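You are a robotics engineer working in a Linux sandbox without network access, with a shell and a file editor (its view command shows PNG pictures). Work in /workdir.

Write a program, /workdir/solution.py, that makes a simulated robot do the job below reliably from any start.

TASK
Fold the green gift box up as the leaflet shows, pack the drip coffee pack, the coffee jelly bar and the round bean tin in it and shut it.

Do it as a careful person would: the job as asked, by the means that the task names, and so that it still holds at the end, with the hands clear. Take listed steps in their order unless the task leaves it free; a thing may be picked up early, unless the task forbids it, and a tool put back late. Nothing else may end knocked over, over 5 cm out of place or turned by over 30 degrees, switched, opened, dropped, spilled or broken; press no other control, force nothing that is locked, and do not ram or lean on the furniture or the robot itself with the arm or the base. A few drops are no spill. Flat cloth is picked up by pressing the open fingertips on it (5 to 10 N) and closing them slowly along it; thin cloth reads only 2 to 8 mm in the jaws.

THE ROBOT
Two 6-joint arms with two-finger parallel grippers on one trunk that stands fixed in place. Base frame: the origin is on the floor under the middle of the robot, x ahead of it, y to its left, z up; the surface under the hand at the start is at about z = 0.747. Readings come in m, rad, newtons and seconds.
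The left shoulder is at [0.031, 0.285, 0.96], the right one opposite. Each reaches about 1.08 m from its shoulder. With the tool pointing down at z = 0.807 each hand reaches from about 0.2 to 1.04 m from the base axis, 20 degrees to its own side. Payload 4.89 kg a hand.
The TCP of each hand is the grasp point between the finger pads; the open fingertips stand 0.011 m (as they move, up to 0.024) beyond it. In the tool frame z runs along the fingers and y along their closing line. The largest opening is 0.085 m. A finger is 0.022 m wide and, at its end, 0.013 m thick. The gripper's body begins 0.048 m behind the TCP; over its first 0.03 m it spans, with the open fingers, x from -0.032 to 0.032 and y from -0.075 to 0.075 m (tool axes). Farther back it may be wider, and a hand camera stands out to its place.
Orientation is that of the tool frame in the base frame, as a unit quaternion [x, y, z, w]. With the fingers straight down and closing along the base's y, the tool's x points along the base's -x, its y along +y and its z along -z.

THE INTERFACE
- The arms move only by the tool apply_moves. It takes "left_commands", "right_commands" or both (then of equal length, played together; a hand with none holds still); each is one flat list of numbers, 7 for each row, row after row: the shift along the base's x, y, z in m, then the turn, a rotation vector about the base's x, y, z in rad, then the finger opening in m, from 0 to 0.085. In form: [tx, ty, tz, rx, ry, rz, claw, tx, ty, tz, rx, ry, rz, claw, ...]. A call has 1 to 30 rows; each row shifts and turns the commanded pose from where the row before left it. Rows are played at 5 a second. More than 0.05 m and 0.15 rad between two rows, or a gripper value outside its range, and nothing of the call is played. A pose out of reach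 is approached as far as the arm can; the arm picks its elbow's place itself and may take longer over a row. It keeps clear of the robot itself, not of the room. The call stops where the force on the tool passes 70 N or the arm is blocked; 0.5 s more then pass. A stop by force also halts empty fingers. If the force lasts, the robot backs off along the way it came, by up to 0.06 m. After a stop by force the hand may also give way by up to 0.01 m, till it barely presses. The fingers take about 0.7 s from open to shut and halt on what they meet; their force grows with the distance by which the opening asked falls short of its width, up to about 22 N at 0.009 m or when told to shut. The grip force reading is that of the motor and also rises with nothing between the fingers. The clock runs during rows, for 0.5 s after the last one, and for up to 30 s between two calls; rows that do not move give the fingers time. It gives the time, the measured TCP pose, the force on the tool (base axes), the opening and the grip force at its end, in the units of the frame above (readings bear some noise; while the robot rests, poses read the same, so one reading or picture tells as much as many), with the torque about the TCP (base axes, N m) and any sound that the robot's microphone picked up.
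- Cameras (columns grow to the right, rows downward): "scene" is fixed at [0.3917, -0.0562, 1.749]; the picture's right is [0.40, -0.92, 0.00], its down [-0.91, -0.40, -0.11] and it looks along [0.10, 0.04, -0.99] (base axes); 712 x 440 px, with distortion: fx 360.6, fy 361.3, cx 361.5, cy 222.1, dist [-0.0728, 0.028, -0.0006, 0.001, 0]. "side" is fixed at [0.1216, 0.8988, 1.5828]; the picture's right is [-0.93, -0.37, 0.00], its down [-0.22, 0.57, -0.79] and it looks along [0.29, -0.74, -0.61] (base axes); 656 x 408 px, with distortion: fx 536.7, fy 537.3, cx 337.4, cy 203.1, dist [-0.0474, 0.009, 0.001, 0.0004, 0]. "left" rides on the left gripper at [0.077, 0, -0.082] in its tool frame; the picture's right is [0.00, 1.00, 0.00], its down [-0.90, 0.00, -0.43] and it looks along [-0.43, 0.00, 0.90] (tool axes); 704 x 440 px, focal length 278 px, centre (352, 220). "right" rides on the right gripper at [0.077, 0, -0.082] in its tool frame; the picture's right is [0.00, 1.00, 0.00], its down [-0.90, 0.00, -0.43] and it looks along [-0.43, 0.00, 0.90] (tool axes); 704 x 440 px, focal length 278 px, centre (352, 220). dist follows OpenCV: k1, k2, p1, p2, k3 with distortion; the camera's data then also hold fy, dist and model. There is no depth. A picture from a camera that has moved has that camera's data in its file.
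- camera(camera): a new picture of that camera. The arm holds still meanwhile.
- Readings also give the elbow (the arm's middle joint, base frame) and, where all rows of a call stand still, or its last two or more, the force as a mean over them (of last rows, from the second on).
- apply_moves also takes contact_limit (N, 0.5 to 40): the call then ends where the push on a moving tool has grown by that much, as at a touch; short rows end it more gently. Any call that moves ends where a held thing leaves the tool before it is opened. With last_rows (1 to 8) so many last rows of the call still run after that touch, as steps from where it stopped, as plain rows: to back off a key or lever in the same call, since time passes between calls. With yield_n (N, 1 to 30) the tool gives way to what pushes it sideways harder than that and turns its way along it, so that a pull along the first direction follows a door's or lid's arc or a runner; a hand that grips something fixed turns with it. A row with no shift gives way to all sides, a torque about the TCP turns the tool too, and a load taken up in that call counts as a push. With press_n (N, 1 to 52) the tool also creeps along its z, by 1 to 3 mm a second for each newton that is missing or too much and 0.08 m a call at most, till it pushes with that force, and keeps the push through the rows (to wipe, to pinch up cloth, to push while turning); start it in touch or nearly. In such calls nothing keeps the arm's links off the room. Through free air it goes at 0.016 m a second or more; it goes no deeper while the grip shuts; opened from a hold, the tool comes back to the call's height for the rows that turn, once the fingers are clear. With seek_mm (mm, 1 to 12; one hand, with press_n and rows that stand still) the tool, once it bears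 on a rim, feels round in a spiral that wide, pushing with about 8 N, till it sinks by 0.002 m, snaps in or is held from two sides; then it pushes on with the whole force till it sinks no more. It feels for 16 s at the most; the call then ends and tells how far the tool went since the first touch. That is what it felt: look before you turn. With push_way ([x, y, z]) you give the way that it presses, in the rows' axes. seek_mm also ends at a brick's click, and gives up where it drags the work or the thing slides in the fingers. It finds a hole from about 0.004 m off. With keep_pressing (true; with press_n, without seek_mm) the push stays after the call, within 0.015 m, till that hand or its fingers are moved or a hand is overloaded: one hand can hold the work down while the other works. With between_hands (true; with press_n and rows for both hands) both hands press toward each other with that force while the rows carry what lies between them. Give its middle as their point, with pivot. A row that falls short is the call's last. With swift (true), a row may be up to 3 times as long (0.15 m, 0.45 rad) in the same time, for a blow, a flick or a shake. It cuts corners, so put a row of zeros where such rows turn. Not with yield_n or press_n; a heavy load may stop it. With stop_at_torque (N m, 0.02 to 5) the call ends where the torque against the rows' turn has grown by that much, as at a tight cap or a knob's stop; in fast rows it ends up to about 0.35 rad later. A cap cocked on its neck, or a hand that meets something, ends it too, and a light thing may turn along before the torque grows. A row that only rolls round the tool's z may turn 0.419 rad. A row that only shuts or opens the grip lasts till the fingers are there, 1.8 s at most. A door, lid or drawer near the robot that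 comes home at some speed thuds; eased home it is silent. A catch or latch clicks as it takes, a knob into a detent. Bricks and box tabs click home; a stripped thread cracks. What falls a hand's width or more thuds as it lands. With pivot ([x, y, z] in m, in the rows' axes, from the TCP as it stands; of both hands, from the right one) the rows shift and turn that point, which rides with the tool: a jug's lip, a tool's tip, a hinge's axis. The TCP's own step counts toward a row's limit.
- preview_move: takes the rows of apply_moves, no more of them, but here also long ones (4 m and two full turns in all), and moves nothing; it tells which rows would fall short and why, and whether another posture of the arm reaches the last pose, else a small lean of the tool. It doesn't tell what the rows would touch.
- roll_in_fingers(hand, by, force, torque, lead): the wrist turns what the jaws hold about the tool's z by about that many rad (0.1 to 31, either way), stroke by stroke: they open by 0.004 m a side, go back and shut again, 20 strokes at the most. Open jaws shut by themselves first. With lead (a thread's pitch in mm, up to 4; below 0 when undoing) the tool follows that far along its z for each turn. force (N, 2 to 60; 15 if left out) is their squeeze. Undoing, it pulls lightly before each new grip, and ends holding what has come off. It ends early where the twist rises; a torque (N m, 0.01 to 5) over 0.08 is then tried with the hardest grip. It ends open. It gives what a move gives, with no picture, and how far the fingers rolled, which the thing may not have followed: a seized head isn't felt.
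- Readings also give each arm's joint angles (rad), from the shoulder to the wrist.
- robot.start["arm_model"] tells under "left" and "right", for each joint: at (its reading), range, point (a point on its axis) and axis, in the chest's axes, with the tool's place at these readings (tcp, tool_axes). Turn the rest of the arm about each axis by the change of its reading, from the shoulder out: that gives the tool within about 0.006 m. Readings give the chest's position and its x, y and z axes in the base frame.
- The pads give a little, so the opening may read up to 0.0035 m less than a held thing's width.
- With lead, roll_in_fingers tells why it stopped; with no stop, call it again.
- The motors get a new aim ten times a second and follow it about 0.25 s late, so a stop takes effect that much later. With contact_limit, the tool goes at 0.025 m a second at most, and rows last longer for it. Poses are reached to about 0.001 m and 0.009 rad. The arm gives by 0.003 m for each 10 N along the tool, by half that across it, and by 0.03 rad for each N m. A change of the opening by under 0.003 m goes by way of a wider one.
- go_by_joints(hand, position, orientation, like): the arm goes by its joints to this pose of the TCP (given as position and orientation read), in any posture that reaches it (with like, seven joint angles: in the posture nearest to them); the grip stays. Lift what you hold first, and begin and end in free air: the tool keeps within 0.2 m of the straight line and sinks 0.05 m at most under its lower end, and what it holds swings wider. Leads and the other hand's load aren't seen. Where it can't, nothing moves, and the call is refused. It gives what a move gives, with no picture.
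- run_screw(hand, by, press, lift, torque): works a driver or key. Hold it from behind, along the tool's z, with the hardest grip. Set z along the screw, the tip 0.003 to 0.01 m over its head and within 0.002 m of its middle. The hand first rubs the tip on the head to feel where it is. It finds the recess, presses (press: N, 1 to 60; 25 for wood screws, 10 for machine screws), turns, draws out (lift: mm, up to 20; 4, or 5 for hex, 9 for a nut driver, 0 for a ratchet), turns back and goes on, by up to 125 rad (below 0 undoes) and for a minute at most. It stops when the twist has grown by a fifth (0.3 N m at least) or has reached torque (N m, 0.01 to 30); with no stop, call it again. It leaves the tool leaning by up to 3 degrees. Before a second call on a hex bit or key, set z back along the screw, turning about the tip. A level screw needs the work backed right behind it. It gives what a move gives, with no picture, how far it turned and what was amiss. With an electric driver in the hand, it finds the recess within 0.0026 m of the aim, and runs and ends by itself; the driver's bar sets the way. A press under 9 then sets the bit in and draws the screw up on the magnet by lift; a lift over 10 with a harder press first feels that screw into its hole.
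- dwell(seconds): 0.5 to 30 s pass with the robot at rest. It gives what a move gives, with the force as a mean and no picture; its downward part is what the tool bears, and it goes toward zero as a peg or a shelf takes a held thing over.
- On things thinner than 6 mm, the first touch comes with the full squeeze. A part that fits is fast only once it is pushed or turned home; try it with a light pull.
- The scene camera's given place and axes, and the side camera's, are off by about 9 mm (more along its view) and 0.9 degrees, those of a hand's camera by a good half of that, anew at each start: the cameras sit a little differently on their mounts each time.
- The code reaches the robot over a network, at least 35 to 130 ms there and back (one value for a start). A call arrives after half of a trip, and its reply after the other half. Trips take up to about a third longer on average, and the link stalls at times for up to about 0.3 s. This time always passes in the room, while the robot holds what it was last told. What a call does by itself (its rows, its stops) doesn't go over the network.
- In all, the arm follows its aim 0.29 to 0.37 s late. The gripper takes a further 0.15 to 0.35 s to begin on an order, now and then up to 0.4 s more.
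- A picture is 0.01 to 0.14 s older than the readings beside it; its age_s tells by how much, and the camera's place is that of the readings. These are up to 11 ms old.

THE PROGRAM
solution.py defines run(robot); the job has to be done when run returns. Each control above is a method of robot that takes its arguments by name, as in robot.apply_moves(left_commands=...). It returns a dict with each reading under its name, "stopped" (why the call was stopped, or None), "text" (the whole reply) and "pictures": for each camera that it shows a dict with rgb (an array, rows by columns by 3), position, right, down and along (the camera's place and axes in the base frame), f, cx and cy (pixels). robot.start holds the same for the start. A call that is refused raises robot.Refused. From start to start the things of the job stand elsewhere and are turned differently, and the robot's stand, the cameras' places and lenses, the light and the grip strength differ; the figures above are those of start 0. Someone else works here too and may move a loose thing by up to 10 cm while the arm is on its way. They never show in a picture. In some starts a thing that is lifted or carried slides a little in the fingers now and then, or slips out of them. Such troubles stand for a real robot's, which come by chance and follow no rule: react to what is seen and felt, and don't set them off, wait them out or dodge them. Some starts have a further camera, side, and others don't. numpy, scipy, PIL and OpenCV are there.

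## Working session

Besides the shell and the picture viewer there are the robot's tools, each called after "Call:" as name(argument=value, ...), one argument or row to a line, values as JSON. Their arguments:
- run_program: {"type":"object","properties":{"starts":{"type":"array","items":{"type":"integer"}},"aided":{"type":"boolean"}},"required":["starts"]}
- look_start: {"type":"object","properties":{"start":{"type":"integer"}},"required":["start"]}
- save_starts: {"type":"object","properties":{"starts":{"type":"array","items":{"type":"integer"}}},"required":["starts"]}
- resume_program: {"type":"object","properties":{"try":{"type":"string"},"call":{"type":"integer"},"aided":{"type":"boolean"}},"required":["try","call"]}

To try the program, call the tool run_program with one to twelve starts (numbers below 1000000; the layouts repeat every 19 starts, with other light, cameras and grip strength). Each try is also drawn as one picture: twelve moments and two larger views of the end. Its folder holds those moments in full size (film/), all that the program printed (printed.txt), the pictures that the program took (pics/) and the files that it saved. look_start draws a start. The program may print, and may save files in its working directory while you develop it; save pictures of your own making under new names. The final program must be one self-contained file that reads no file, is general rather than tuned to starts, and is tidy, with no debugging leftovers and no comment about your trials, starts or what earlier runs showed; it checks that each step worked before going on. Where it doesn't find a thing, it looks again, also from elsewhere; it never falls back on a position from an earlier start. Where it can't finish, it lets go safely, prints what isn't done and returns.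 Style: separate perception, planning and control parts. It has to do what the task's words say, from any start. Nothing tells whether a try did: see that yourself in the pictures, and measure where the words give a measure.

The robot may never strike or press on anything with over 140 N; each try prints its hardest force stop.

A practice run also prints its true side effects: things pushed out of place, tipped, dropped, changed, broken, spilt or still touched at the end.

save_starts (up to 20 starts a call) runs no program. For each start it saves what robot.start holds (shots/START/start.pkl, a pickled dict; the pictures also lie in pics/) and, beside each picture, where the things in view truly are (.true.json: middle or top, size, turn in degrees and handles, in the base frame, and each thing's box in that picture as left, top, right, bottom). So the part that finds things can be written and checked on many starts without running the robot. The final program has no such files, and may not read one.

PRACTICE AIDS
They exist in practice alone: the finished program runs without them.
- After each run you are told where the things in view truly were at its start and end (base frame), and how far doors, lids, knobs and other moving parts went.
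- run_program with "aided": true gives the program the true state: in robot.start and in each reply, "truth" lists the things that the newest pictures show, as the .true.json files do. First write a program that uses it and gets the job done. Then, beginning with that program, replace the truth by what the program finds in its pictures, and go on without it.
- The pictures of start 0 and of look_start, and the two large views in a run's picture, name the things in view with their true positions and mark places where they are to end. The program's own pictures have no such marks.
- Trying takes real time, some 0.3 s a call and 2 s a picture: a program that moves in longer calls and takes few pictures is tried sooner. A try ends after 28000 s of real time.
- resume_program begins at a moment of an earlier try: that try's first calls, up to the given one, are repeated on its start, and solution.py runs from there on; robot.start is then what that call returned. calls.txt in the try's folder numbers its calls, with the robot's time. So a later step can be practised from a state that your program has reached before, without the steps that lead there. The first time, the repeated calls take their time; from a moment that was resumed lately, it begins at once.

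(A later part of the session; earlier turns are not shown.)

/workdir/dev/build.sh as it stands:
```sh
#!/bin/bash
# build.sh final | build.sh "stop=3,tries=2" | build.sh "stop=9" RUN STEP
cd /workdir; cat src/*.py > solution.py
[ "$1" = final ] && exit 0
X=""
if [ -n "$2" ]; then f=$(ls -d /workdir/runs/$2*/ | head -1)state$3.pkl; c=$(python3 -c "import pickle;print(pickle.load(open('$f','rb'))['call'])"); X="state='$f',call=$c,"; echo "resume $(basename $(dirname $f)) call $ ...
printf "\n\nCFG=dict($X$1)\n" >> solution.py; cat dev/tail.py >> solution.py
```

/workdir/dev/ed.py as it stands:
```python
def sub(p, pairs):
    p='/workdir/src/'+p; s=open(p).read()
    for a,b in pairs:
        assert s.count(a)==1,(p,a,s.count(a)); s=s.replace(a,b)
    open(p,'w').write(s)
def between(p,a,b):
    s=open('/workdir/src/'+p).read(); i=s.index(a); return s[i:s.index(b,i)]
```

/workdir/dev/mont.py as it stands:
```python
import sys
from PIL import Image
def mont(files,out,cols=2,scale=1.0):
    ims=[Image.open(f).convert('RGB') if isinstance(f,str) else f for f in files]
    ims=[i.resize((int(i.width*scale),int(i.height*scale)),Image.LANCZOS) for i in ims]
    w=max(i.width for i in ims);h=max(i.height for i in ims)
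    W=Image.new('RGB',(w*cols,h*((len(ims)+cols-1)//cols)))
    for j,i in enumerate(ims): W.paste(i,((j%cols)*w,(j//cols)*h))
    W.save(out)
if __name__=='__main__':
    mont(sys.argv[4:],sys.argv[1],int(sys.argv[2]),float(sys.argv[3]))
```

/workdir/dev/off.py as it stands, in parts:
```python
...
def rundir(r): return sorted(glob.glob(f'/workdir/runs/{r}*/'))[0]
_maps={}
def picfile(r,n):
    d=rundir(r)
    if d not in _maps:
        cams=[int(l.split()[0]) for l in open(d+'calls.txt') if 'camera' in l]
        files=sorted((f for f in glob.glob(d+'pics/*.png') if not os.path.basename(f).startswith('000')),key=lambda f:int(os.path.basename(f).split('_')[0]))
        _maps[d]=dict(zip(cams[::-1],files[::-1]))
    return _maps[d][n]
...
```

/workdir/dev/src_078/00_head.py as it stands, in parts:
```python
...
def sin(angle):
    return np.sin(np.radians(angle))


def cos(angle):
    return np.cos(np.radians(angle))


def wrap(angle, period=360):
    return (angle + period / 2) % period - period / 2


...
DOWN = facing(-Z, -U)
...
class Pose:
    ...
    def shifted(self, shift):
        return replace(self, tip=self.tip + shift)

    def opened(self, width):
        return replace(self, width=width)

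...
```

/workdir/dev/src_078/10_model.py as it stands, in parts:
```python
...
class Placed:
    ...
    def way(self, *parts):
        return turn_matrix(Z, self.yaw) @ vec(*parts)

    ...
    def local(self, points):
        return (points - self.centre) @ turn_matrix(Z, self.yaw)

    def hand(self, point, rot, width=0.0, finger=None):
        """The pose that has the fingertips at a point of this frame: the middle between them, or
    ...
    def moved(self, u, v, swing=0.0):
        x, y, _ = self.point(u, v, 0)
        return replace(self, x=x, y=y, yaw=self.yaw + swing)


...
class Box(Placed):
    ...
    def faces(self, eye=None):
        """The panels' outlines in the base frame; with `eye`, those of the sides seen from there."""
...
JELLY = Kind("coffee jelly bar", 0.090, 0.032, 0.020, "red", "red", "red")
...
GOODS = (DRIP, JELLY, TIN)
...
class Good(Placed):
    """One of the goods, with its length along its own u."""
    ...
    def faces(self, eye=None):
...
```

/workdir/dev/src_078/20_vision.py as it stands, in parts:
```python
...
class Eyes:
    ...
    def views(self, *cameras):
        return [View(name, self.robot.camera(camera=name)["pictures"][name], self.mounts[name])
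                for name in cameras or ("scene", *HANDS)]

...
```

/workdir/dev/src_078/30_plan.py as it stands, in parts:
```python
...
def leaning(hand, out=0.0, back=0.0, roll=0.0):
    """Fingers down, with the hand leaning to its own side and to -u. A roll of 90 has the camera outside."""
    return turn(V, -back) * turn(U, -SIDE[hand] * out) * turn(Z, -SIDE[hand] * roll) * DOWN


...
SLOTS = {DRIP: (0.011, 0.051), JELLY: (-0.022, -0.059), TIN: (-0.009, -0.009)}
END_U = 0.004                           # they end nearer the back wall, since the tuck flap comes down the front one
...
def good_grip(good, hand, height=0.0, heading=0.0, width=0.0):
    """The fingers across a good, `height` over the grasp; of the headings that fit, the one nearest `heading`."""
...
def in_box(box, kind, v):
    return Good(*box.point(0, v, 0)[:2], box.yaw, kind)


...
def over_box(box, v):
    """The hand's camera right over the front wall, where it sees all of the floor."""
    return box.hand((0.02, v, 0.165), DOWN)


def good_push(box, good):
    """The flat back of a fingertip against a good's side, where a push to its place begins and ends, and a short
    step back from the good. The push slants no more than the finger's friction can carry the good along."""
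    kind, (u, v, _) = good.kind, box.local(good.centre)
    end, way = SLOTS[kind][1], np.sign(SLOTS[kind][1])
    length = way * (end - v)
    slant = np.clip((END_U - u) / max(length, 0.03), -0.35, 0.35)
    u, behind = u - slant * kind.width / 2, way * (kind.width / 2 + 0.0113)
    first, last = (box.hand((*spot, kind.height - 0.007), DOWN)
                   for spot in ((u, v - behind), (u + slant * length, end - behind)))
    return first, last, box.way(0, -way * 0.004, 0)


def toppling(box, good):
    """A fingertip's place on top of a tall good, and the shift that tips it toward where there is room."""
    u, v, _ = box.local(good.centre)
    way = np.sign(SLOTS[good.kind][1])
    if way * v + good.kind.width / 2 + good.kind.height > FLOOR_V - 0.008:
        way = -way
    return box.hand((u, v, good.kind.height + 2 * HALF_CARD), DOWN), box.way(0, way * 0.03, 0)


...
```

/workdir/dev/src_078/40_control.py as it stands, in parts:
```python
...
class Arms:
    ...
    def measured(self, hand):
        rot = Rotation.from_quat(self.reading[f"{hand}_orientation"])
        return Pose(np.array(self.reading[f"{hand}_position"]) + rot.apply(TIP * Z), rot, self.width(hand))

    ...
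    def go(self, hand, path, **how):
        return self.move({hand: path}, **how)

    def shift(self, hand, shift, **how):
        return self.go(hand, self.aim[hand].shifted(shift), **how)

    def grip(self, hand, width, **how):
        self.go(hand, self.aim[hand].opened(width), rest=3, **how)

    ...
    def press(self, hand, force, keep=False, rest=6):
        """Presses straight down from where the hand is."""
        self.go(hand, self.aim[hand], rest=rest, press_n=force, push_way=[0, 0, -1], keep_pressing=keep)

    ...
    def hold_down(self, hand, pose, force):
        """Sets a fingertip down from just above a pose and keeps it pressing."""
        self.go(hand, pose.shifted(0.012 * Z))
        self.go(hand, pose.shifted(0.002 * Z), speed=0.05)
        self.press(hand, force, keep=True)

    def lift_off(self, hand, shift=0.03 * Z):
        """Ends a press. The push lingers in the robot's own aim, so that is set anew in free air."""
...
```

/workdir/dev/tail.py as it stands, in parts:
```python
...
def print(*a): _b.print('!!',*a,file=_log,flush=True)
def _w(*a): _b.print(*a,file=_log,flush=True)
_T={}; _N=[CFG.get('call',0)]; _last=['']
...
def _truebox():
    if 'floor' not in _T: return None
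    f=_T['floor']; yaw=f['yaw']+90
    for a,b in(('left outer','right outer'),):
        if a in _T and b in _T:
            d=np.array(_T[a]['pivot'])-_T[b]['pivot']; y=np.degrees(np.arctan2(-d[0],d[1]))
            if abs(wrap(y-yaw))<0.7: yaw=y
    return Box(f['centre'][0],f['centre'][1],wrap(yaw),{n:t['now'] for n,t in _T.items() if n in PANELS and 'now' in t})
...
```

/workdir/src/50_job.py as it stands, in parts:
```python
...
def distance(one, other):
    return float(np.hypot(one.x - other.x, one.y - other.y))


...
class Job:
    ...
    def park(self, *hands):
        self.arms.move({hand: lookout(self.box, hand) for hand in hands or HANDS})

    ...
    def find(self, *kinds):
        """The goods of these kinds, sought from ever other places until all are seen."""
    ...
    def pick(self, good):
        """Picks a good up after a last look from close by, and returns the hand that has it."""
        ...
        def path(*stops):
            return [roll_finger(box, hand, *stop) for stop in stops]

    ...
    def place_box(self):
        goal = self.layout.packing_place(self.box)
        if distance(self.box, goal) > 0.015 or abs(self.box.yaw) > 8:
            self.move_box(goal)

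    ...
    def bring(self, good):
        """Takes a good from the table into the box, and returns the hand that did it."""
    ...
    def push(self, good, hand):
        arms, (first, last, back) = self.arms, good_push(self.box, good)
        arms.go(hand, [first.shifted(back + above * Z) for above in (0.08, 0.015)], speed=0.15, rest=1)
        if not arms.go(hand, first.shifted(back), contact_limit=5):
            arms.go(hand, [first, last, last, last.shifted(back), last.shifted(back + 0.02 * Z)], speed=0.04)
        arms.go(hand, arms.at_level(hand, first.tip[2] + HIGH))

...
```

```bash
cd /workdir; python3 dev/inbox.py 078_start307 078_start315 | tee /tmp/o.txt; cat > dev/inpics.py <<'EOF'
import sys,glob,re; sys.path.insert(0,'/workdir/dev')
from mont import mont
from PIL import Image,ImageDraw
d=glob.glob(f'/workdir/runs/{sys.argv[1]}/pics/')[0]; ims=[]
for n in sys.argv[2:]:
    f=glob.glob(d+n+'*.png')[0]
    a=Image.open(f).convert('RGB').crop((212,130,492,330)); ImageDraw.Draw(a).text((3,3),n,fill='yellow'); ims.append(a)
mont(ims,'/workdir/dev/m.png',3,1.6)
EOF
python3 dev/inpics.py 078_start307 $(sed -n '/307/,/078_start315/p' /tmp/o.txt | grep jel | awk '{print $1}')
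```

```text
078_start307
  377_l cof(0.5,10.5,-1|-42)
  385_l cof(2.3,53.5,0|-40)
  390_l cof(3.1,53.7,1|-40)
  415_l cof(2.9,55.4,-1|-40) jel(-2.9,-22.6,1|-48)
  423_l cof(3.5,54.9,1|-39) jel(-6.5,-54.2,-20|-54)
  430_l cof(3.3,54.7,-1|-40) jel(-7.8,-53.5,-20|-56)
  437_l cof(3.1,54.7,1|-40) jel(-7.3,-53.3,-21|-55)
  442_l cof(3.4,54.0,1|-39) jel(-5.3,-54.1,-20|-53)
  468_r cof(3.8,54.1,-1|-39) jel(-5.6,-53.9,-20|-53) bea(-0.3,-8.6)
078_start315
  355_l cof(-2.0,11.5,1|-45)
  363_l cof(1.7,50.0,1|-41)
  368_l cof(2.2,51.6,0|-40)
  393_l cof(1.7,52.2,0|-41) jel(-2.2,-22.3,1|-47)
  401_l cof(2.0,52.2,1|-41) jel(-0.0,-60.8,-1|-45)
  406_l cof(1.4,51.8,-0|-41) jel(0.1,-61.2,-0|-45)
  432_r cof(3.7,54.2,-0|-39) jel(0.5,-59.0,-3|-45) bea(-0.0,-7.0)
```

View /workdir/dev/m.png

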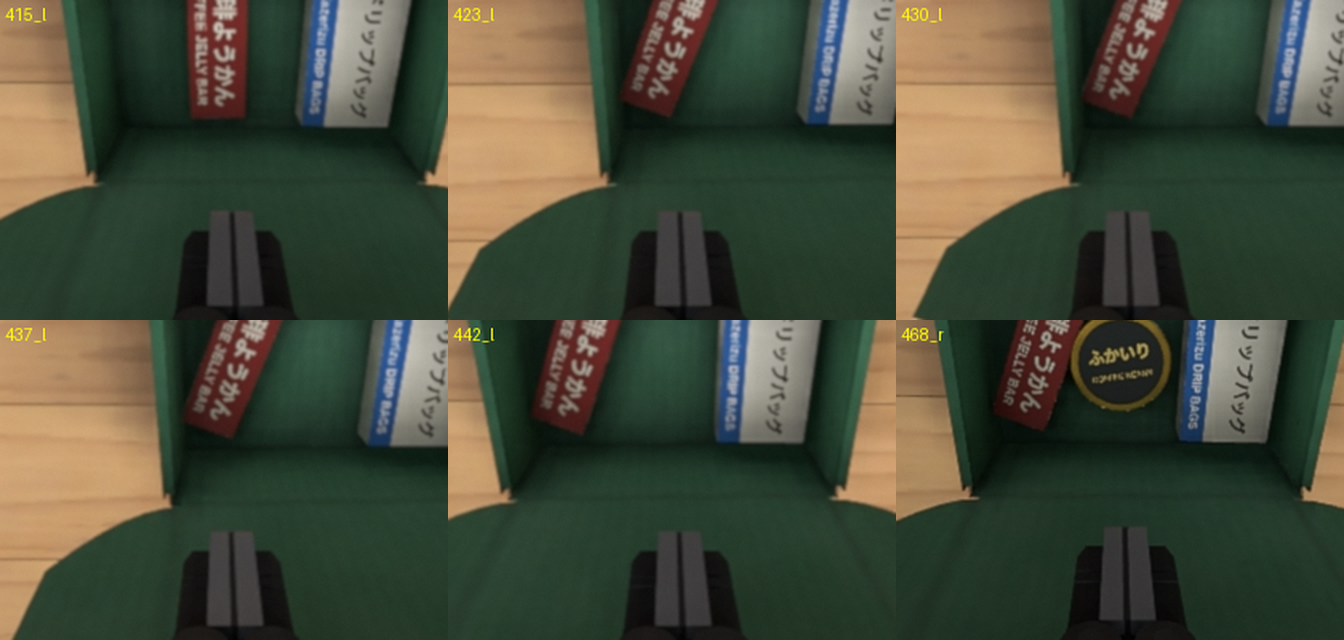

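```bash
cd /workdir; python3 - <<'EOF'
exec(open('dev/off.py').read())
picfile('078_start307',[int(l.split()[0]) for l in open(rundir('078_start307')+'calls.txt') if 'camera' in l][-1])
for k,v in sorted(_maps[rundir('078_start307')].items()):
    if 410<int(os.path.basename(v)[:3])<445: print(k,os.path.basename(v),end='; ')
EOF
echo; sed -n 385,415p runs/078_start307/calls.txt | tr '\n' ';'; ls dev; grep -n "def \|^[A-Z]" dev/model.py | head -30
```

```text
383 414_scene.png; 384 415_left.png; 385 416_right.png; 391 422_scene.png; 392 423_left.png; 393 424_right.png; 398 429_scene.png; 399 430_left.png; 400 431_right.png; 405 436_scene.png; 406 437_left.png; 407 438_right.png; 410 441_scene.png; 411 442_left.png; 412 443_right.png; 
385 584.8 s camera;386 588.6 s apply_moves;387 589.9 s apply_moves;388 592.8 s apply_moves;389 594.1 s apply_moves;390 595.4 s apply_moves;391 595.5 s camera;392 595.8 s camera;393 596.0 s camera;394 600.1 s apply_moves;395 601.4 s apply_moves;396 602.7 s apply_moves;397 604.0 s apply_moves;398 604.1 s camera;399 604.3 s camera;400 604.5 s camera;401 608.0 s apply_moves;402 609.4 s apply_moves;403 610.7 s apply_moves;404 612.0 s apply_moves;405 612.1 s camera;406 612.3 s camera;407 612.4 s camera;408 615.9 s apply_moves;409 618.1 s apply_moves;410 618.2 s camera;411 618.4 s camera;412 618.5 s camera;413 621.6 s apply_moves;414 621.7 s camera;415 621.8 s camera;build.sh
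cam.py
chk.py
dr.sh
dry.py
e1.py
e2.py
e3.py
e4.py
e5.py
ed.py
end.py
final_057.py
final_061.py
final_072.py
final_078.py
goods.py
inbox.py
inpics.py
l.sh
last.sh
lib0.py
lib1.py
lib2.py
lint.py
lk.py
m.png
m072.png
m2.png
model.py
mont.py
off.py
ortho.png
peaks.py
reach.py
s.sh
scenes0.png
scenes1.png
scenes2.png
scenes3.png
src_046
src_055
src_057
src_061
src_072
src_078
st.sh
steps.py
steps2.py
steps3.py
steps4.py
sum.py
t_inbox.py
t_mask.py
t_outline.py
t_shots.py
t_tumbled.py
t_tumbled2.py
t_unsure.py
tail.py
4:def mir(p,su=1,sv=1): return [(u*su,v*sv) for u,v in p]
5:def sym(p): return p+mir(p,1,-1)[::-1]
6:EAR=[(.058,.0885),(.058,.135),(.061,.1385),(.103,.1385),(.1185,.113),(.1185,.0885)]
7:WING=[(.1225,.0825),(.125,.096),(.134,.110),(.148,.122),(.166,.134),(.206,.134),(.227,.0825)]
8:PAN={'floor':(None,None,None,sym([(-.056,.0905),(.056,.0905)])),
19:def frames(ang):
26:def _samples(poly,st=.003):
31:SAMP={n:_samples(p[3]) for n,p in PAN.items()}
32:def hand_boxes(w):
41:def clear(p,ang,thr=.004,skip=()):
54:B0=Box((0,0),0); B0.c=A(0,0,0)
55:def minclear(p,ang,skip=()):
62:def ori(s,out,fwd,roll): return Rv(V,-fwd)*Rv(U,-s*out)*Rv(Z,-s*roll)*D
```

```bash
cd /workdir; cat > dev/e6.py <<'EOF'
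job.eyes.mounts={n:np.zeros(6) for n in ('scene','left','right')}
def show(tag,arms=arms,job=job):
    job.eyes.views('left','scene') if tag==0 else None
    b=_truebox(); m=arms.measured('left')
    _w('SHOW',tag,'box',round(b.x,4),round(b.y,4),round(b.yaw,1),'tip',np.round(b.local(m.tip)*1e3,1).tolist(),np.round((m.rot*DOWN.inv()).as_rotvec(degrees=True),1).tolist(),round(m.width*1e3,1),*[f"{k.name.split()[-2]}:{np.round(b.local(np.array(_T[k.name]['centre']))*1e3,1).tolist()} yaw{wrap(_T[k.name]['yaw']-b.yaw,180):.1f} t{_T[k.name].get('tilt',0)}" for k in GOODS[1:2] if k.name in _T])
arms.aim['left']=arms.aim['left'].opened(0.0)
show(0); _w(_T['coffee jelly bar'])
b=_truebox()
arms.shift('left',b.way(0,-0.004,0),speed=0.04); show('first')
for i in range(6):
    arms.shift('left',b.way(0.19*0.006,-0.006,0),speed=0.04); show(i+1)
job.eyes.views('left')
EOF
dev/build.sh "exp='e6'"
```

```text
(no output)
```

Call:
resume_program(
  try="078_start307",
  call=387,
  aided=true,
)

```text
start 307: the program ran to its end; ended at 596 s after 10 calls; force stops 0; side effects: none; picture: runs/079_start307/film.png
truly, at the start (base frame, m): green gift box middle [0.642, 0.098, 0.748], turned -72.0 degrees; drip coffee pack middle [0.875, 0.339, 0.758], turned 31.0 degrees; green gift box inside top [0.646, 0.099, 0.749], turned -72.0 degrees; coffee jelly bar middle [0.854, 0.203, 0.759], turned 39.0 degrees; round bean tin middle [0.691, -0.2, 0.758], turned 104.0 degrees; green gift box right inner wall middle [0.701, -0.084, 0.748], turned to -0.0 degrees (shut 90.0, open 0.0); green gift box right front ear middle [0.595, -0.037, 0.748], turned to -0.0 degrees (shut 90.0, open 0.0); green gift box right wall top middle [0.69, -0.052, 0.748], turned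 to -0.0 degrees (shut 90.0, open 0.0); green gift box right outer wall middle [0.68, -0.019, 0.748], turned to -0.0 degrees (shut 90.0, open 0.0); green gift box right back ear middle [0.759, 0.016, 0.748], turned to 0.0 degrees (shut 90.0, open 0.0); green gift box front wall middle [0.559, 0.071, 0.748], turned to 0.0 degrees (shut 90.0, open 0.0); green gift box left inner wall middle [0.584, 0.28, 0.748], turned to -0.0 degrees (shut 90.0, open 0.0); green gift box left wall top middle [0.594, 0.247, 0.748], turned to -0.0 degrees (shut 90.0, open 0.0); green gift box back wall middle [0.726, 0.125, 0.748], turned to -0.0 degrees (shut 90.0, open 0.0); green gift box left outer wall middle [0.604, 0.215, 0.748], turned to 0.0 degrees (shut 90.0, open 0.0); green gift box left back ear middle [0.69, 0.232, 0.748], turned to 0.0 degrees (shut 90.0, open 0.0)
truly, at the end (base frame, m): green gift box middle [0.603, 0.067, 0.748], turned -90.0 degrees; drip coffee pack middle [0.608, 0.119, 0.76], turned -1.0 degrees; green gift box inside top [0.607, 0.067, 0.749], turned -90.0 degrees; coffee jelly bar middle [0.601, 0.008, 0.759], turned -2.0 degrees; round bean tin middle [0.688, -0.274, 0.758], turned 103.0 degrees; green gift box right inner wall middle [0.603, -0.019, 0.781], turned to 90.8 degrees (shut 90.0, open 0.0); green gift box right outer wall middle [0.603, -0.024, 0.78], turned to 89.6 degrees (shut 90.0, open 0.0); green gift box back wall middle [0.662, 0.067, 0.78], turned to 85.6 degrees (shut 90.0, open 0.0); green gift box right wall top middle [0.603, -0.022, 0.812], turned to 88.6 degrees (shut 90.0, open 0.0); green gift box right back ear middle [0.637, -0.022, 0.78], turned to 89.5 degrees (shut 90.0, open 0.0); green gift box right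 front ear middle [0.572, -0.022, 0.779], turned to 89.5 degrees (shut 90.0, open 0.0); green gift box front wall middle [0.547, 0.067, 0.78], turned to 88.7 degrees (shut 90.0, open 0.0); green gift box lid middle [0.669, 0.067, 0.866], turned to -0.4 degrees (shut 90.0, open 0.0); green gift box left inner wall middle [0.603, 0.153, 0.781], turned to 90.8 degrees (shut 90.0, open 0.0); green gift box left outer wall middle [0.603, 0.158, 0.78], turned to 89.6 degrees (shut 90.0, open 0.0); green gift box left wall top middle [0.603, 0.155, 0.812], turned to 88.5 degrees (shut 90.0, open 0.0)
truly, parts that move: green gift box right inner wall turns from 90 (shut) to 0 (open) degrees: -0 at the start, -0 to 93.7 on the way, 90.8 at the end; green gift box right front ear turns from 90 (shut) to 0 (open) degrees: -0 at the start, -0 to 139.9 on the way, 89.5 at the end; green gift box right wall top turns from 90 (shut) to 0 (open) degrees: -0 at the start, -0.1 to 101.8 on the way, 88.6 at the end; green gift box right outer wall turns from 90 (shut) to 0 (open) degrees: -0 at the start, -0 to 92.4 on the way, 89.6 at the end; green gift box right back ear turns from 90 (shut) to 0 (open) degrees: 0 at the start, 0 to 142.1 on the way, 89.5 at the end; green gift box front wall turns from 90 (shut) to 0 (open) degrees: 0 at the start, -25.4 to 136.4 on the way, 88.7 at the end; green gift box left inner wall turns from 90 (shut) to 0 (open) degrees: -0 at the start, -0 to 93.6 on the way, 90.8 at the end; green gift box left wall top turns from 90 (shut) to 0 (open) degrees: -0 at the start, -0 to 101.9 on the way, 88.5 at the end
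```

```bash
cd /workdir; grep -v "^  [0-9]" runs/079_start307/log.txt | cut -c1-300 | head -70
```

```text
SHOW 0 box 0.603 0.067 0.0 tip [-0.6, 8.7, 13.4] [0.5, -0.1, -0.5] 0.1 jelly:[-3.0, -24.0, 12.0] yaw0.0 t0
{'name': 'coffee jelly bar', 'centre': [0.6, 0.043, 0.759], 'size': [0.09, 0.032, 0.02], 'yaw': 0.0, 'tilt': 0, 'foot_top_z': [0.749, 0.769]}
SHOW first box 0.603 0.067 0.0 tip [-0.8, 5.0, 13.6] [0.5, -0.1, -0.3] 0.1 jelly:[-3.0, -24.0, 12.0] yaw0.0 t0
SHOW 1 box 0.603 0.067 0.0 tip [-0.3, -1.5, 13.6] [0.5, -0.1, -0.5] 0.1 jelly:[-3.0, -30.0, 12.0] yaw-3.0 t0
SHOW 2 box 0.603 0.067 0.0 tip [0.8, -6.7, 12.5] [0.5, -0.1, -0.5] 0.1 jelly:[-3.0, -35.0, 12.0] yaw-1.0 t0
SHOW 3 box 0.603 0.067 0.0 tip [1.2, -13.2, 12.6] [0.5, -0.1, -0.3] 0.1 jelly:[-2.0, -41.0, 12.0] yaw-1.0 t0
SHOW 4 box 0.603 0.067 0.0 tip [2.5, -18.3, 12.6] [0.5, -0.1, -0.3] 0.1 jelly:[-2.0, -46.0, 12.0] yaw0.0 t0
SHOW 5 box 0.603 0.067 0.0 tip [3.5, -25.2, 12.7] [0.5, -0.1, -0.5] 0.1 jelly:[-2.0, -54.0, 12.0] yaw-6.0 t0
SHOW 6 box 0.603 0.067 0.0 tip [3.9, -31.3, 12.8] [0.5, -0.1, -0.5] 0.1 jelly:[-2.0, -59.0, 12.0] yaw-2.0 t0
```

```bash
cd /workdir; cat > dev/e7.py <<'EOF'
job.place_box(); job.park(); h=job.bring(job.find(JELLY)[0])
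def true(job=job):
    b=_truebox(); t=_T[JELLY.name]; return b,Good(*t['centre'][:2],b.yaw+wrap(t['yaw']-b.yaw,180),JELLY)
arms.go(h,over_box(job.box,0)); job.eyes.views('left','scene')
def reset(u,arms=arms,h=h,true=true):
    b,g=true()
    arms.go(h,[good_grip(g,h,0.08,0,0.042),good_grip(g,h,0.025,0,0.042)]); arms.go(h,good_grip(g,h,0.002,0,0.042),speed=0.1); arms.grip(h,0.0)
    s=in_box(b,JELLY,0.021).moved(u,0)
    arms.go(h,[good_grip(g,h,0.008),good_grip(s,h,0.008),good_grip(s,h,0.0015)],speed=0.1); arms.grip(h,0.037); arms.go(h,good_grip(s,h,0.04,0,0.037),speed=0.1)
for z,s,e in CFG['trials']:
    reset(-0.003); b,g=true(); u,v,_=b.local(g.centre); y0=g.yaw-b.yaw
    a=b.hand((u+e/1e3,v+0.0273,z/1e3),DOWN); c=a.shifted(b.way(s*0.037,-0.037,0)); back=b.way(0,0.004,0)
    arms.go(h,[a.shifted(back+0.04*Z),a.shifted(back+0.015*Z)],speed=0.15,rest=1); arms.go(h,a.shifted(back),contact_limit=5)
    m=b.local(arms.measured(h).tip)
    arms.go(h,[a,c,c],speed=0.04); b2,g2=true(); l=b2.local(g2.centre); m2=b2.local(arms.measured(h).tip)
    _w('TRIAL',z,s,e,f'real e {1e3*(m[0]-u):.1f} z {m[2]*1e3:.1f} -> e {1e3*(m2[0]-l[0]):.1f} du {1e3*(l[0]-u):.1f} gap {1e3*(m2[1]-l[1]):.1f} yaw {y0:.0f}->{g2.yaw-b2.yaw:.0f}')
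    arms.go(h,[c.shifted(back),c.shifted(back+0.05*Z)],speed=0.1)
EOF
dev/build.sh "exp='e7',trials=[(z,0,e) for z in (13,17) for e in (0,3,-3,6,-6,9,-9)]+[(13,0.2,e) for e in (-9,-6,-3,0,3)]" 058_start160 11
```

```text
resume 058_start160 call 319
```

Call:
resume_program(
  try="058_start160",
  call=319,
  aided=true,
)

```text
start 160: the program ran to its end; ended at 825 s after 214 calls; force stops 0; side effects: none; picture: runs/080_start160/film.png
truly, at the start (base frame, m): green gift box middle [0.707, 0.159, 0.748], turned -61.0 degrees; drip coffee pack middle [0.71, 0.468, 0.758], turned -36.0 degrees; green gift box inside top [0.71, 0.161, 0.749], turned -61.0 degrees; coffee jelly bar middle [0.882, 0.33, 0.759], turned -61.0 degrees; round bean tin middle [0.702, -0.23, 0.758], turned -28.0 degrees; green gift box right front ear middle [0.687, 0.018, 0.748], turned to -0.0 degrees (shut 90.0, open 0.0); green gift box front wall middle [0.63, 0.116, 0.748], turned to 0.0 degrees (shut 90.0, open 0.0); green gift box right outer wall middle [0.767, 0.052, 0.748], turned to -0.0 degrees (shut 90.0, open 0.0); green gift box right wall top middle [0.784, 0.022, 0.748], turned to -0.0 degrees (shut 90.0, open 0.0); green gift box left inner wall middle [0.613, 0.326, 0.748], turned to -0.0 degrees (shut 90.0, open 0.0); green gift box right inner wall middle [0.8, -0.007, 0.748], turned to -0.0 degrees (shut 90.0, open 0.0); green gift box left wall top middle [0.63, 0.296, 0.748], turned to -0.0 degrees (shut 90.0, open 0.0); green gift box left back ear middle [0.726, 0.3, 0.748], turned to 0.0 degrees (shut 90.0, open 0.0); green gift box left outer wall middle [0.646, 0.267, 0.748], turned to 0.0 degrees (shut 90.0, open 0.0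); green gift box left lid wing middle [0.808, 0.339, 0.748], turned to 0.0 degrees (shut 90.0, open 0.0); green gift box left front ear middle [0.576, 0.216, 0.748], turned to 0.0 degrees (shut 90.0, open 0.0)
truly, at the end (base frame, m): green gift box middle [0.623, -0.039, 0.748], turned -84.0 degrees; drip coffee pack middle [0.71, 0.468, 0.758], turned -36.0 degrees; green gift box inside top [0.627, -0.038, 0.749], turned -84.0 degrees; coffee jelly bar middle [0.62, -0.016, 0.759], turned 8.0 degrees; round bean tin middle [0.699, -0.275, 0.758], turned -27.0 degrees; green gift box left wall top middle [0.614, 0.05, 0.812], turned to 95.5 degrees (shut 90.0, open 0.0); green gift box left inner wall middle [0.614, 0.047, 0.78], turned to 84.4 degrees (shut 90.0, open 0.0); green gift box left outer wall middle [0.614, 0.052, 0.78], turned to 89.6 degrees (shut 90.0, open 0.0); green gift box left back ear middle [0.647, 0.053, 0.78], turned to 89.5 degrees (shut 90.0, open 0.0); green gift box left front ear middle [0.582, 0.046, 0.779], turned to 89.5 degrees (shut 90.0, open 0.0); green gift box lid middle [0.688, -0.032, 0.867], turned to -0.4 degrees (shut 90.0, open 0.0); green gift box back wall middle [0.681, -0.032, 0.78], turned to 85.8 degrees (shut 90.0, open 0.0); green gift box front wall middle [0.567, -0.044, 0.78], turned to 88.8 degrees (shut 90.0, open 0.0); green gift box left lid wing middle [0.677, 0.074, 0.868], turned to 0.3 degrees (shut 90.0, open 0.0); green gift box right wall top middle [0.633, -0.127, 0.812], turned to 89.0 degrees (shut 90.0, open 0.0); green gift box right inner wall middle [0.632, -0.124, 0.781], turned to 90.3 degrees (shut 90.0, open 0.0)
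truly, parts that move: green gift box right front ear turns from 90 (shut) to 0 (open) degrees: -0 at the start, -0 to 89.5 on the way, 89.5 at the end; green gift box front wall turns from 90 (shut) to 0 (open) degrees: 0 at the start, 0 to 89 on the way, 88.8 at the end; green gift box right outer wall turns from 90 (shut) to 0 (open) degrees: -0 at the start, -0 to 89.6 on the way, 89.6 at the end; green gift box right wall top turns from 90 (shut) to 0 (open) degrees: -0 at the start, -0 to 89 on the way, 89 at the end; green gift box left inner wall turns from 90 (shut) to 0 (open) degrees: -0 at the start, -0 to 90.3 on the way, 84.4 at the end; green gift box right inner wall turns from 90 (shut) to 0 (open) degrees: -0 at the start, -0 to 90.4 on the way, 90.3 at the end; green gift box left wall top turns from 90 (shut) to 0 (open) degrees: -0 at the start, -0 to 96.6 on the way, 95.5 at the end; green gift box left back ear turns from 90 (shut) to 0 (open) degrees: 0 at the start, 0 to 91 on the way, 89.5 at the end
```

```bash
cd /workdir; grep -E "TRIAL|!!|Error|Mishap" runs/080_start160/log.txt | cut -c1-190 | head -70
```

```text
TRIAL 13 0 0 real e -3.9 z 14.5 -> e -3.8 du 1.5 gap 27.7 yaw 0->-1
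TRIAL 13 0 3 real e -0.2 z 12.1 -> e 2.0 du -1.5 gap 28.0 yaw 0->-1
TRIAL 13 0 -3 real e -5.8 z 11.7 -> e -6.0 du -0.6 gap 27.7 yaw 0->1
TRIAL 13 0 6 real e 2.1 z 14.2 -> e 5.0 du -0.8 gap 27.6 yaw -0->-1
TRIAL 13 0 -6 real e -6.9 z 19.1 -> e -6.9 du 0.8 gap 27.4 yaw 0->-1
TRIAL 13 0 9 real e 6.9 z 14.0 -> e 7.4 du -0.3 gap 27.8 yaw 0->-1
TRIAL 13 0 -9 real e -11.6 z 18.9 -> e -13.3 du 1.3 gap 27.1 yaw 0->2
TRIAL 17 0 0 real e 0.9 z 14.5 -> e 1.5 du -0.2 gap 27.7 yaw -1->0
TRIAL 17 0 3 real e 5.9 z 37.8 -> e 4.4 du -0.3 gap 23.7 yaw 0->1
TRIAL 17 0 -3 real e -4.2 z 15.1 -> e -3.4 du -1.1 gap 27.8 yaw 0->3
TRIAL 17 0 6 real e 4.2 z 14.9 -> e 4.3 du -0.1 gap 28.1 yaw 0->-2
TRIAL 17 0 -6 real e -7.2 z 14.9 -> e -8.0 du 0.4 gap 27.4 yaw -1->1
TRIAL 17 0 9 real e 8.0 z 15.9 -> e 8.7 du -1.8 gap 27.7 yaw -1->-5
TRIAL 17 0 -9 real e -10.4 z 18.3 -> e -10.8 du -0.1 gap 27.2 yaw -1->1
TRIAL 13 0.2 -9 real e -10.1 z 12.6 -> e -7.0 du 3.7 gap 28.1 yaw -0->3
TRIAL 13 0.2 -6 real e -5.7 z 12.7 -> e -2.4 du 3.2 gap 27.9 yaw -0->-1
TRIAL 13 0.2 -3 real e -4.5 z 12.5 -> e 1.8 du 2.1 gap 27.9 yaw 0->-4
TRIAL 13 0.2 0 real e -0.6 z 12.1 -> e 5.8 du 0.5 gap 27.1 yaw 1->-2
TRIAL 13 0.2 3 real e 3.1 z 21.1 -> e 2.6 du 0.5 gap 26.0 yaw -0->2
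```

```bash
cd /workdir; cat > dev/e8.py <<'EOF'
job.eyes.mounts={n:np.zeros(6) for n in ('scene','left','right')}
job.eyes.views('left','scene')
b=_truebox(); m=arms.measured('left')
_w('SHOW','box',round(b.x,4),round(b.y,4),round(b.yaw,1),'tip',np.round(b.local(m.tip)*1e3,1).tolist(),*[f"{k.name.split()[-2]}:{np.round(b.local(np.array(_T[k.name]['centre']))*1e3,1).tolist()} yaw{wrap(_T[k.name]['yaw']-b.yaw,180):.1f} t{_T[k.name].get('tilt',0)}" for k in GOODS[1:2] if k.name in _T])
EOF
dev/build.sh "exp='e8'"
```

```text
(no output)
```

Call:
resume_program(
  try="078_start307",
  call=388,
  aided=true,
)

```text
start 307: the program ran to its end; ended at 593 s after 2 calls; force stops 0; side effects: none; picture: runs/081_start307/film.png
truly, at the start (base frame, m): green gift box middle [0.642, 0.098, 0.748], turned -72.0 degrees; drip coffee pack middle [0.875, 0.339, 0.758], turned 31.0 degrees; green gift box inside top [0.646, 0.099, 0.749], turned -72.0 degrees; coffee jelly bar middle [0.854, 0.203, 0.759], turned 39.0 degrees; round bean tin middle [0.691, -0.2, 0.758], turned 104.0 degrees; green gift box right inner wall middle [0.701, -0.084, 0.748], turned to -0.0 degrees (shut 90.0, open 0.0); green gift box right front ear middle [0.595, -0.037, 0.748], turned to -0.0 degrees (shut 90.0, open 0.0); green gift box right wall top middle [0.69, -0.052, 0.748], turned to -0.0 degrees (shut 90.0, open 0.0); green gift box right outer wall middle [0.68, -0.019, 0.748], turned to -0.0 degrees (shut 90.0, open 0.0); green gift box right back ear middle [0.759, 0.016, 0.748], turned to 0.0 degrees (shut 90.0, open 0.0); green gift box front wall middle [0.559, 0.071, 0.748], turned to 0.0 degrees (shut 90.0, open 0.0); green gift box left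 inner wall middle [0.584, 0.28, 0.748], turned to -0.0 degrees (shut 90.0, open 0.0); green gift box left wall top middle [0.594, 0.247, 0.748], turned to -0.0 degrees (shut 90.0, open 0.0); green gift box back wall middle [0.726, 0.125, 0.748], turned to -0.0 degrees (shut 90.0, open 0.0); green gift box left outer wall middle [0.604, 0.215, 0.748], turned to 0.0 degrees (shut 90.0, open 0.0); green gift box left back ear middle [0.69, 0.232, 0.748], turned to 0.0 degrees (shut 90.0, open 0.0)
truly, at the end (base frame, m): green gift box middle [0.603, 0.067, 0.748], turned -90.0 degrees; drip coffee pack middle [0.608, 0.119, 0.76], turned -1.0 degrees; green gift box inside top [0.607, 0.067, 0.749], turned -90.0 degrees; coffee jelly bar middle [0.601, 0.008, 0.759], turned 0.0 degrees; round bean tin middle [0.688, -0.274, 0.758], turned 103.0 degrees; green gift box right wall top middle [0.603, -0.022, 0.812], turned to 88.5 degrees (shut 90.0, open 0.0); green gift box right inner wall middle [0.603, -0.019, 0.781], turned to 90.8 degrees (shut 90.0, open 0.0); green gift box back wall middle [0.662, 0.067, 0.78], turned to 85.6 degrees (shut 90.0, open 0.0); green gift box right outer wall middle [0.603, -0.024, 0.78], turned to 89.6 degrees (shut 90.0, open 0.0); green gift box front wall middle [0.547, 0.067, 0.78], turned to 88.7 degrees (shut 90.0, open 0.0); green gift box right back ear middle [0.637, -0.022, 0.78], turned to 89.5 degrees (shut 90.0, open 0.0); green gift box right front ear middle [0.572, -0.022, 0.779], turned to 89.5 degrees (shut 90.0, open 0.0); green gift box lid middle [0.669, 0.067, 0.867], turned to -0.4 degrees (shut 90.0, open 0.0); green gift box left inner wall middle [0.603, 0.153, 0.781], turned to 90.9 degrees (shut 90.0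, open 0.0); green gift box left wall top middle [0.603, 0.155, 0.812], turned to 88.5 degrees (shut 90.0, open 0.0); green gift box right lid wing middle [0.669, -0.04, 0.867], turned to -0.8 degrees (shut 90.0, open 0.0)
truly, parts that move: green gift box right inner wall turns from 90 (shut) to 0 (open) degrees: -0 at the start, -0 to 90.8 on the way, 90.8 at the end; green gift box right front ear turns from 90 (shut) to 0 (open) degrees: -0 at the start, -0 to 89.5 on the way, 89.5 at the end; green gift box right wall top turns from 90 (shut) to 0 (open) degrees: -0 at the start, -0 to 88.5 on the way, 88.5 at the end; green gift box right outer wall turns from 90 (shut) to 0 (open) degrees: -0 at the start, -0 to 89.6 on the way, 89.6 at the end; green gift box right back ear turns from 90 (shut) to 0 (open) degrees: 0 at the start, 0 to 89.5 on the way, 89.5 at the end; green gift box front wall turns from 90 (shut) to 0 (open) degrees: 0 at the start, 0 to 88.7 on the way, 88.7 at the end; green gift box left inner wall turns from 90 (shut) to 0 (open) degrees: -0 at the start, -0 to 90.9 on the way, 90.9 at the end; green gift box left wall top turns from 90 (shut) to 0 (open) degrees: -0 at the start, -0 to 88.5 on the way, 88.5 at the end
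```

```bash
cd /workdir; grep -v "^  [0-9]" runs/081_start307/log.txt | cut -c1-300 | head -70
```

```text
SHOW box 0.603 0.067 0.0 tip [4.2, -26.4, 33.9] jelly:[-2.0, -59.0, 12.0] yaw0.0 t0
```

```bash
cd /workdir
python3 - <<'EOF'
import glob,re,numpy as np
for kind in ('coffee','jelly'):
    ins=[];pick=[]
    for f in sorted(glob.glob('/workdir/runs/0[45][0-9]_*/log.txt')):
        if int(f.split('/')[-2][:3])<46: continue
        L=open(f).read().split('\n')
        for i,l in enumerate(L):
            m=re.match(rf'GOOD \d+ {kind} \(.*\) q[\d.]+ e\((\S+),(\S+),(\S+)\)',l)
            if m and i+1<len(L):
                e=[float(x) for x in m.groups()]
                if 'push' in L[i+1] and abs(e[0])<20: ins.append(e)
                if 'pick' in L[i+1] and 'pick' in L[i+2] and abs(e[0])<20: pick.append(e)
    for n,a in (('before push',ins),('last before pick',pick)):
        a=np.array(a); print(kind,n,len(a),a.mean(0).round(1),a.std(0).round(1),a.min(0),a.max(0))
EOF
```

```text
coffee before push 40 [ 1.2 -0.1  0. ] [0.6 0.7 0.5] [ 0.  -1.3 -1. ] [2.5 1.4 2. ]
coffee last before pick 79 [ 1.5 -0.4  0. ] [1.5 1.6 0.5] [-1. -5. -2.] [5.2 6.  2. ]
jelly before push 39 [ 1.9 -0.   0.5] [1.  0.7 0.8] [-1. -1. -1.] [4. 2. 2.]
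jelly last before pick 107 [ 1.3 -0.2 -0.1] [3.5 4.2 0.7] [-12. -17.  -4.] [14. 19.  2.]
```

```bash
cd /workdir; python3 - <<'EOF'
import sys; sys.path.insert(0,'/workdir/dev')
from ed import *
old=between('30_plan.py','def good_push(','def toppling(')
sub('30_plan.py',[(old,'''def good_push(box, good):
    """The flat back of a fingertip against a good's side, where a push to its place begins and ends, and a short
    step back from the good. The finger keeps a little in front of the good's middle, or toward the end that lags.
    Its way slants toward the back wall, as far as friction can carry the good along."""
    kind, (u, v, _) = good.kind, box.local(good.centre)
    end, way = SLOTS[kind][1], np.sign(SLOTS[kind][1])
    askew = np.clip(way * wrap(good.yaw - box.yaw, 180), -30, 30)
    u, drift = u - 0.005 - np.clip(askew / 1000, -0.007, 0.007), max(0, min(END_U - u, 0.3 * way * (end - v)))
    square, turned = (way * ((kind.width / 2 + 0.024 * abs(sin(angle))) / cos(angle) + 0.0113) for angle in (0, askew))
    first, last = (box.hand((*spot, kind.height - 0.007), DOWN)
                   for spot in ((u - drift / 2, v - turned), (u + drift / 2, end - square)))
    return first, last, box.way(0, -way * 0.004, 0)


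''')])
EOF
cat > dev/e7.py <<'EOF'
K=JELLY
job.place_box(); job.park(); h=job.bring(job.find(K)[0])
def true(job=job,K=K):
    b=_truebox(); t=_T[K.name]; return b,Good(*t['centre'][:2],b.yaw+wrap(t['yaw']-b.yaw,180),K)
arms.go(h,over_box(job.box,0)); job.eyes.views('left','scene')
def reset(u,yaw,v,arms=arms,h=h,true=true):
    b,g=true()
    arms.go(h,[good_grip(g,h,0.08,0,0.04),good_grip(g,h,0.025,0,0.04)]); arms.go(h,good_grip(g,h,0.004,0,0.04),speed=0.1); arms.grip(h,0.0)
    s=in_box(b,JELLY,v).moved(u,0,yaw)
    arms.go(h,[good_grip(g,h,0.01),good_grip(s,h,0.01),good_grip(s,h,0.0035)],speed=0.1); arms.grip(h,0.037); arms.go(h,good_grip(s,h,0.04,0,0.037),speed=0.1)
rng=np.random.default_rng(1); SLOTS[K]=(0.014,-0.020)
for u0,y0 in CFG['trials']:
    reset(u0/1e3,y0,0.014); b,g=true(); job.box=b; l0=b.local(g.centre); err=rng.normal(1.9,1.3)
    job.push(g.moved(err/1e3,0),h); b2,g2=true(); l=b2.local(g2.centre)
    _w('TRIAL',f'err {err:.1f} u {l0[0]*1e3:.0f}->{l[0]*1e3:.0f} v {l[1]*1e3:.0f} yaw {g.yaw-b.yaw:.0f}->{g2.yaw-b2.yaw:.0f} box {distance(b,b2)*1e3:.0f}')
# wedge
SLOTS[K]=(-0.022,-0.059); reset(-0.004,0,-0.022); b,g=true()
a=b.hand((0.022,0.005,0.013),DOWN); arms.go(h,[a.shifted(0.05*Z+b.way(0,0.004,0)),a.shifted(b.way(0,0.004,0))],speed=0.08); arms.go(h,a.shifted(b.way(0,-0.012,0)),speed=0.04); arms.shift(h,0.05*Z)
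a=b.hand((0.010,0.004,0.013),DOWN); arms.go(h,[a.shifted(0.05*Z),a],speed=0.08); arms.go(h,a.shifted(b.way(0,-0.034,0)),speed=0.04); arms.shift(h,b.way(0,0.004,0)); arms.shift(h,0.1*Z)
for i in range(3):
    b,g=true(); job.box=b; l0=b.local(g.centre); job.push(g.moved(0.0015,0),h); b2,g2=true(); l=b2.local(g2.centre)
    _w('TRIAL wedge',f'u {l0[0]*1e3:.0f}->{l[0]*1e3:.0f} v {l0[1]*1e3:.0f}->{l[1]*1e3:.0f} yaw {g.yaw-b.yaw:.0f}->{g2.yaw-b2.yaw:.0f} box {distance(b,b2)*1e3:.0f} front {b2.local(g2.faces()[0])[:,0].min()*1e3:.1f}')
# held drag
b,g=true(); job.box=b; job.park()
hold=b.hand((0,0.088,0.068),leaning('left',35,12))
arms.go('left',hold.shifted(0.1*Z)); arms.hold_down('left',hold,12)
for N in (3,8):
    b,g=true(); l0=b.local(g.centre); top=b.hand((l0[0],max(l0[1],-0.05),0.0215),DOWN)
    arms.go('right',[top.shifted(0.12*Z),top.shifted(0.012*Z)]); arms.go('right',top.shifted(0.002*Z),speed=0.05); arms.press('right',N)
    arms.shift('right',b.way(0.012,0,0),speed=0.02,rest=3,press_n=N,push_way=[0,0,-1]); arms.lift_off('right',0.11*Z)
    b2,g2=true(); _w('TRIAL drag',N,f'u {l0[0]*1e3:.0f}->{b2.local(g2.centre)[0]*1e3:.0f} box {distance(b,b2)*1e3:.0f}')
arms.lift_off('left')
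EOF
dev/build.sh "exp='e7',trials=[(u,0) for u in (-8,-6,-6,-4,-4,-4,-2,-2,0,0,3,6)]+[(-2,y) for y in (-6,6,-12,12,-18,18)]" 058_start160 11
```

```text
resume 058_start160 call 319
```

Call:
resume_program(
  try="058_start160",
  call=319,
  aided=true,
)

```text
start 160: the program ran to its end; ended at 895 s after 248 calls; force stops 0; side effects: none; picture: runs/082_start160/film.png
truly, at the start (base frame, m): green gift box middle [0.707, 0.159, 0.748], turned -61.0 degrees; drip coffee pack middle [0.71, 0.468, 0.758], turned -36.0 degrees; green gift box inside top [0.71, 0.161, 0.749], turned -61.0 degrees; coffee jelly bar middle [0.882, 0.33, 0.759], turned -61.0 degrees; round bean tin middle [0.702, -0.23, 0.758], turned -28.0 degrees; green gift box right front ear middle [0.687, 0.018, 0.748], turned to -0.0 degrees (shut 90.0, open 0.0); green gift box front wall middle [0.63, 0.116, 0.748], turned to 0.0 degrees (shut 90.0, open 0.0); green gift box right outer wall middle [0.767, 0.052, 0.748], turned to -0.0 degrees (shut 90.0, open 0.0); green gift box right wall top middle [0.784, 0.022, 0.748], turned to -0.0 degrees (shut 90.0, open 0.0); green gift box left inner wall middle [0.613, 0.326, 0.748], turned to -0.0 degrees (shut 90.0, open 0.0); green gift box right inner wall middle [0.8, -0.007, 0.748], turned to -0.0 degrees (shut 90.0, open 0.0); green gift box left wall top middle [0.63, 0.296, 0.748], turned to -0.0 degrees (shut 90.0, open 0.0); green gift box left back ear middle [0.726, 0.3, 0.748], turned to 0.0 degrees (shut 90.0, open 0.0); green gift box left outer wall middle [0.646, 0.267, 0.748], turned to 0.0 degrees (shut 90.0, open 0.0); green gift box left lid wing middle [0.808, 0.339, 0.748], turned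 to 0.0 degrees (shut 90.0, open 0.0); green gift box left front ear middle [0.576, 0.216, 0.748], turned to 0.0 degrees (shut 90.0, open 0.0)
truly, at the end (base frame, m): green gift box middle [0.619, 0.095, 0.748], turned -88.0 degrees; drip coffee pack middle [0.71, 0.468, 0.758], turned -36.0 degrees; green gift box inside top [0.623, 0.095, 0.749], turned -88.0 degrees; coffee jelly bar middle [0.631, 0.036, 0.759], turned 3.0 degrees; round bean tin middle [0.699, -0.275, 0.758], turned -27.0 degrees; green gift box left wall top middle [0.616, 0.183, 0.812], turned to 96.1 degrees (shut 90.0, open 0.0); green gift box left lid wing middle [0.681, 0.204, 0.867], turned to 0.3 degrees (shut 90.0, open 0.0); green gift box left outer wall middle [0.616, 0.186, 0.78], turned to 89.6 degrees (shut 90.0, open 0.0); green gift box lid middle [0.685, 0.097, 0.866], turned to -1.4 degrees (shut 90.0, open 0.0); green gift box left inner wall middle [0.616, 0.181, 0.78], turned to 83.2 degrees (shut 90.0, open 0.0); green gift box left front ear middle [0.584, 0.182, 0.779], turned to 89.5 degrees (shut 90.0, open 0.0); green gift box right lid wing middle [0.689, -0.009, 0.867], turned to -0.8 degrees (shut 90.0, open 0.0); green gift box left back ear middle [0.649, 0.184, 0.78], turned to 89.5 degrees (shut 90.0, open 0.0); green gift box tuck flap middle [0.693, 0.097, 0.95], turned to 0.2 degrees (shut 90.0, open 0.0); green gift box right wall top middle [0.622, 0.006, 0.812], turned to 89.0 degrees (shut 90.0, open 0.0); green gift box right inner wall middle [0.622, 0.009, 0.781], turned to 90.3 degrees (shut 90.0, open 0.0)
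truly, parts that move: green gift box right front ear turns from 90 (shut) to 0 (open) degrees: -0 at the start, -0 to 89.5 on the way, 89.5 at the end; green gift box front wall turns from 90 (shut) to 0 (open) degrees: 0 at the start, 0 to 89 on the way, 88.8 at the end; green gift box right outer wall turns from 90 (shut) to 0 (open) degrees: -0 at the start, -0 to 89.6 on the way, 89.6 at the end; green gift box right wall top turns from 90 (shut) to 0 (open) degrees: -0 at the start, -0 to 89 on the way, 89 at the end; green gift box left inner wall turns from 90 (shut) to 0 (open) degrees: -0 at the start, -0 to 90.3 on the way, 83.2 at the end; green gift box right inner wall turns from 90 (shut) to 0 (open) degrees: -0 at the start, -0 to 90.4 on the way, 90.3 at the end; green gift box left wall top turns from 90 (shut) to 0 (open) degrees: -0 at the start, -0 to 97 on the way, 96.1 at the end; green gift box left back ear turns from 90 (shut) to 0 (open) degrees: 0 at the start, 0 to 90 on the way, 89.5 at the end
```

```bash
cd /workdir; grep -E "TRIAL|!!|Error|Mishap" runs/082_start160/log.txt | cut -c1-190 | head -70
```

```text
TRIAL err 2.3 u -7->-3 v -21 yaw -1->2 box 0
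TRIAL err 3.0 u -6->1 v -21 yaw 0->0 box 0
TRIAL err 2.3 u -5->-1 v -19 yaw -1->1 box 0
TRIAL err 0.2 u -3->-0 v -19 yaw -1->0 box 0
TRIAL err 3.1 u -4->-3 v -20 yaw 0->-2 box 0
TRIAL err 2.5 u -4->-0 v -21 yaw 1->-1 box 0
TRIAL err 1.2 u -2->3 v -21 yaw -0->6 box 0
TRIAL err 2.7 u -1->2 v -20 yaw -0->-0 box 0
TRIAL err 2.4 u -1->-2 v -18 yaw 0->-2 box 0
TRIAL err 2.3 u -0->1 v -20 yaw 0->4 box 0
TRIAL err 1.9 u 4->6 v -19 yaw 0->1 box 0
TRIAL err 2.6 u 6->6 v -20 yaw 0->2 box 0
TRIAL err 0.9 u -1->1 v -19 yaw -7->9 box 1
TRIAL err 1.7 u -3->-2 v -20 yaw 7->-0 box 1
TRIAL err 1.3 u -0->1 v -22 yaw -12->1 box 3
TRIAL err 2.7 u -2->-3 v -25 yaw 12->-1 box 5
TRIAL err 2.0 u -3->-4 v -26 yaw -18->0 box 6
TRIAL err 1.5 u -2->-1 v -27 yaw 17->-3 box 7
TRIAL wedge u -4->-1 v -46->-57 yaw 0->0 box 0 front -45.8
TRIAL wedge u -1->-1 v -57->-58 yaw 0->0 box 0 front -45.8
TRIAL wedge u -1->-1 v -58->-58 yaw 0->0 box 0 front -45.8
TRIAL drag 3 u -1->6 box 0
TRIAL drag 8 u 6->10 box 5
```

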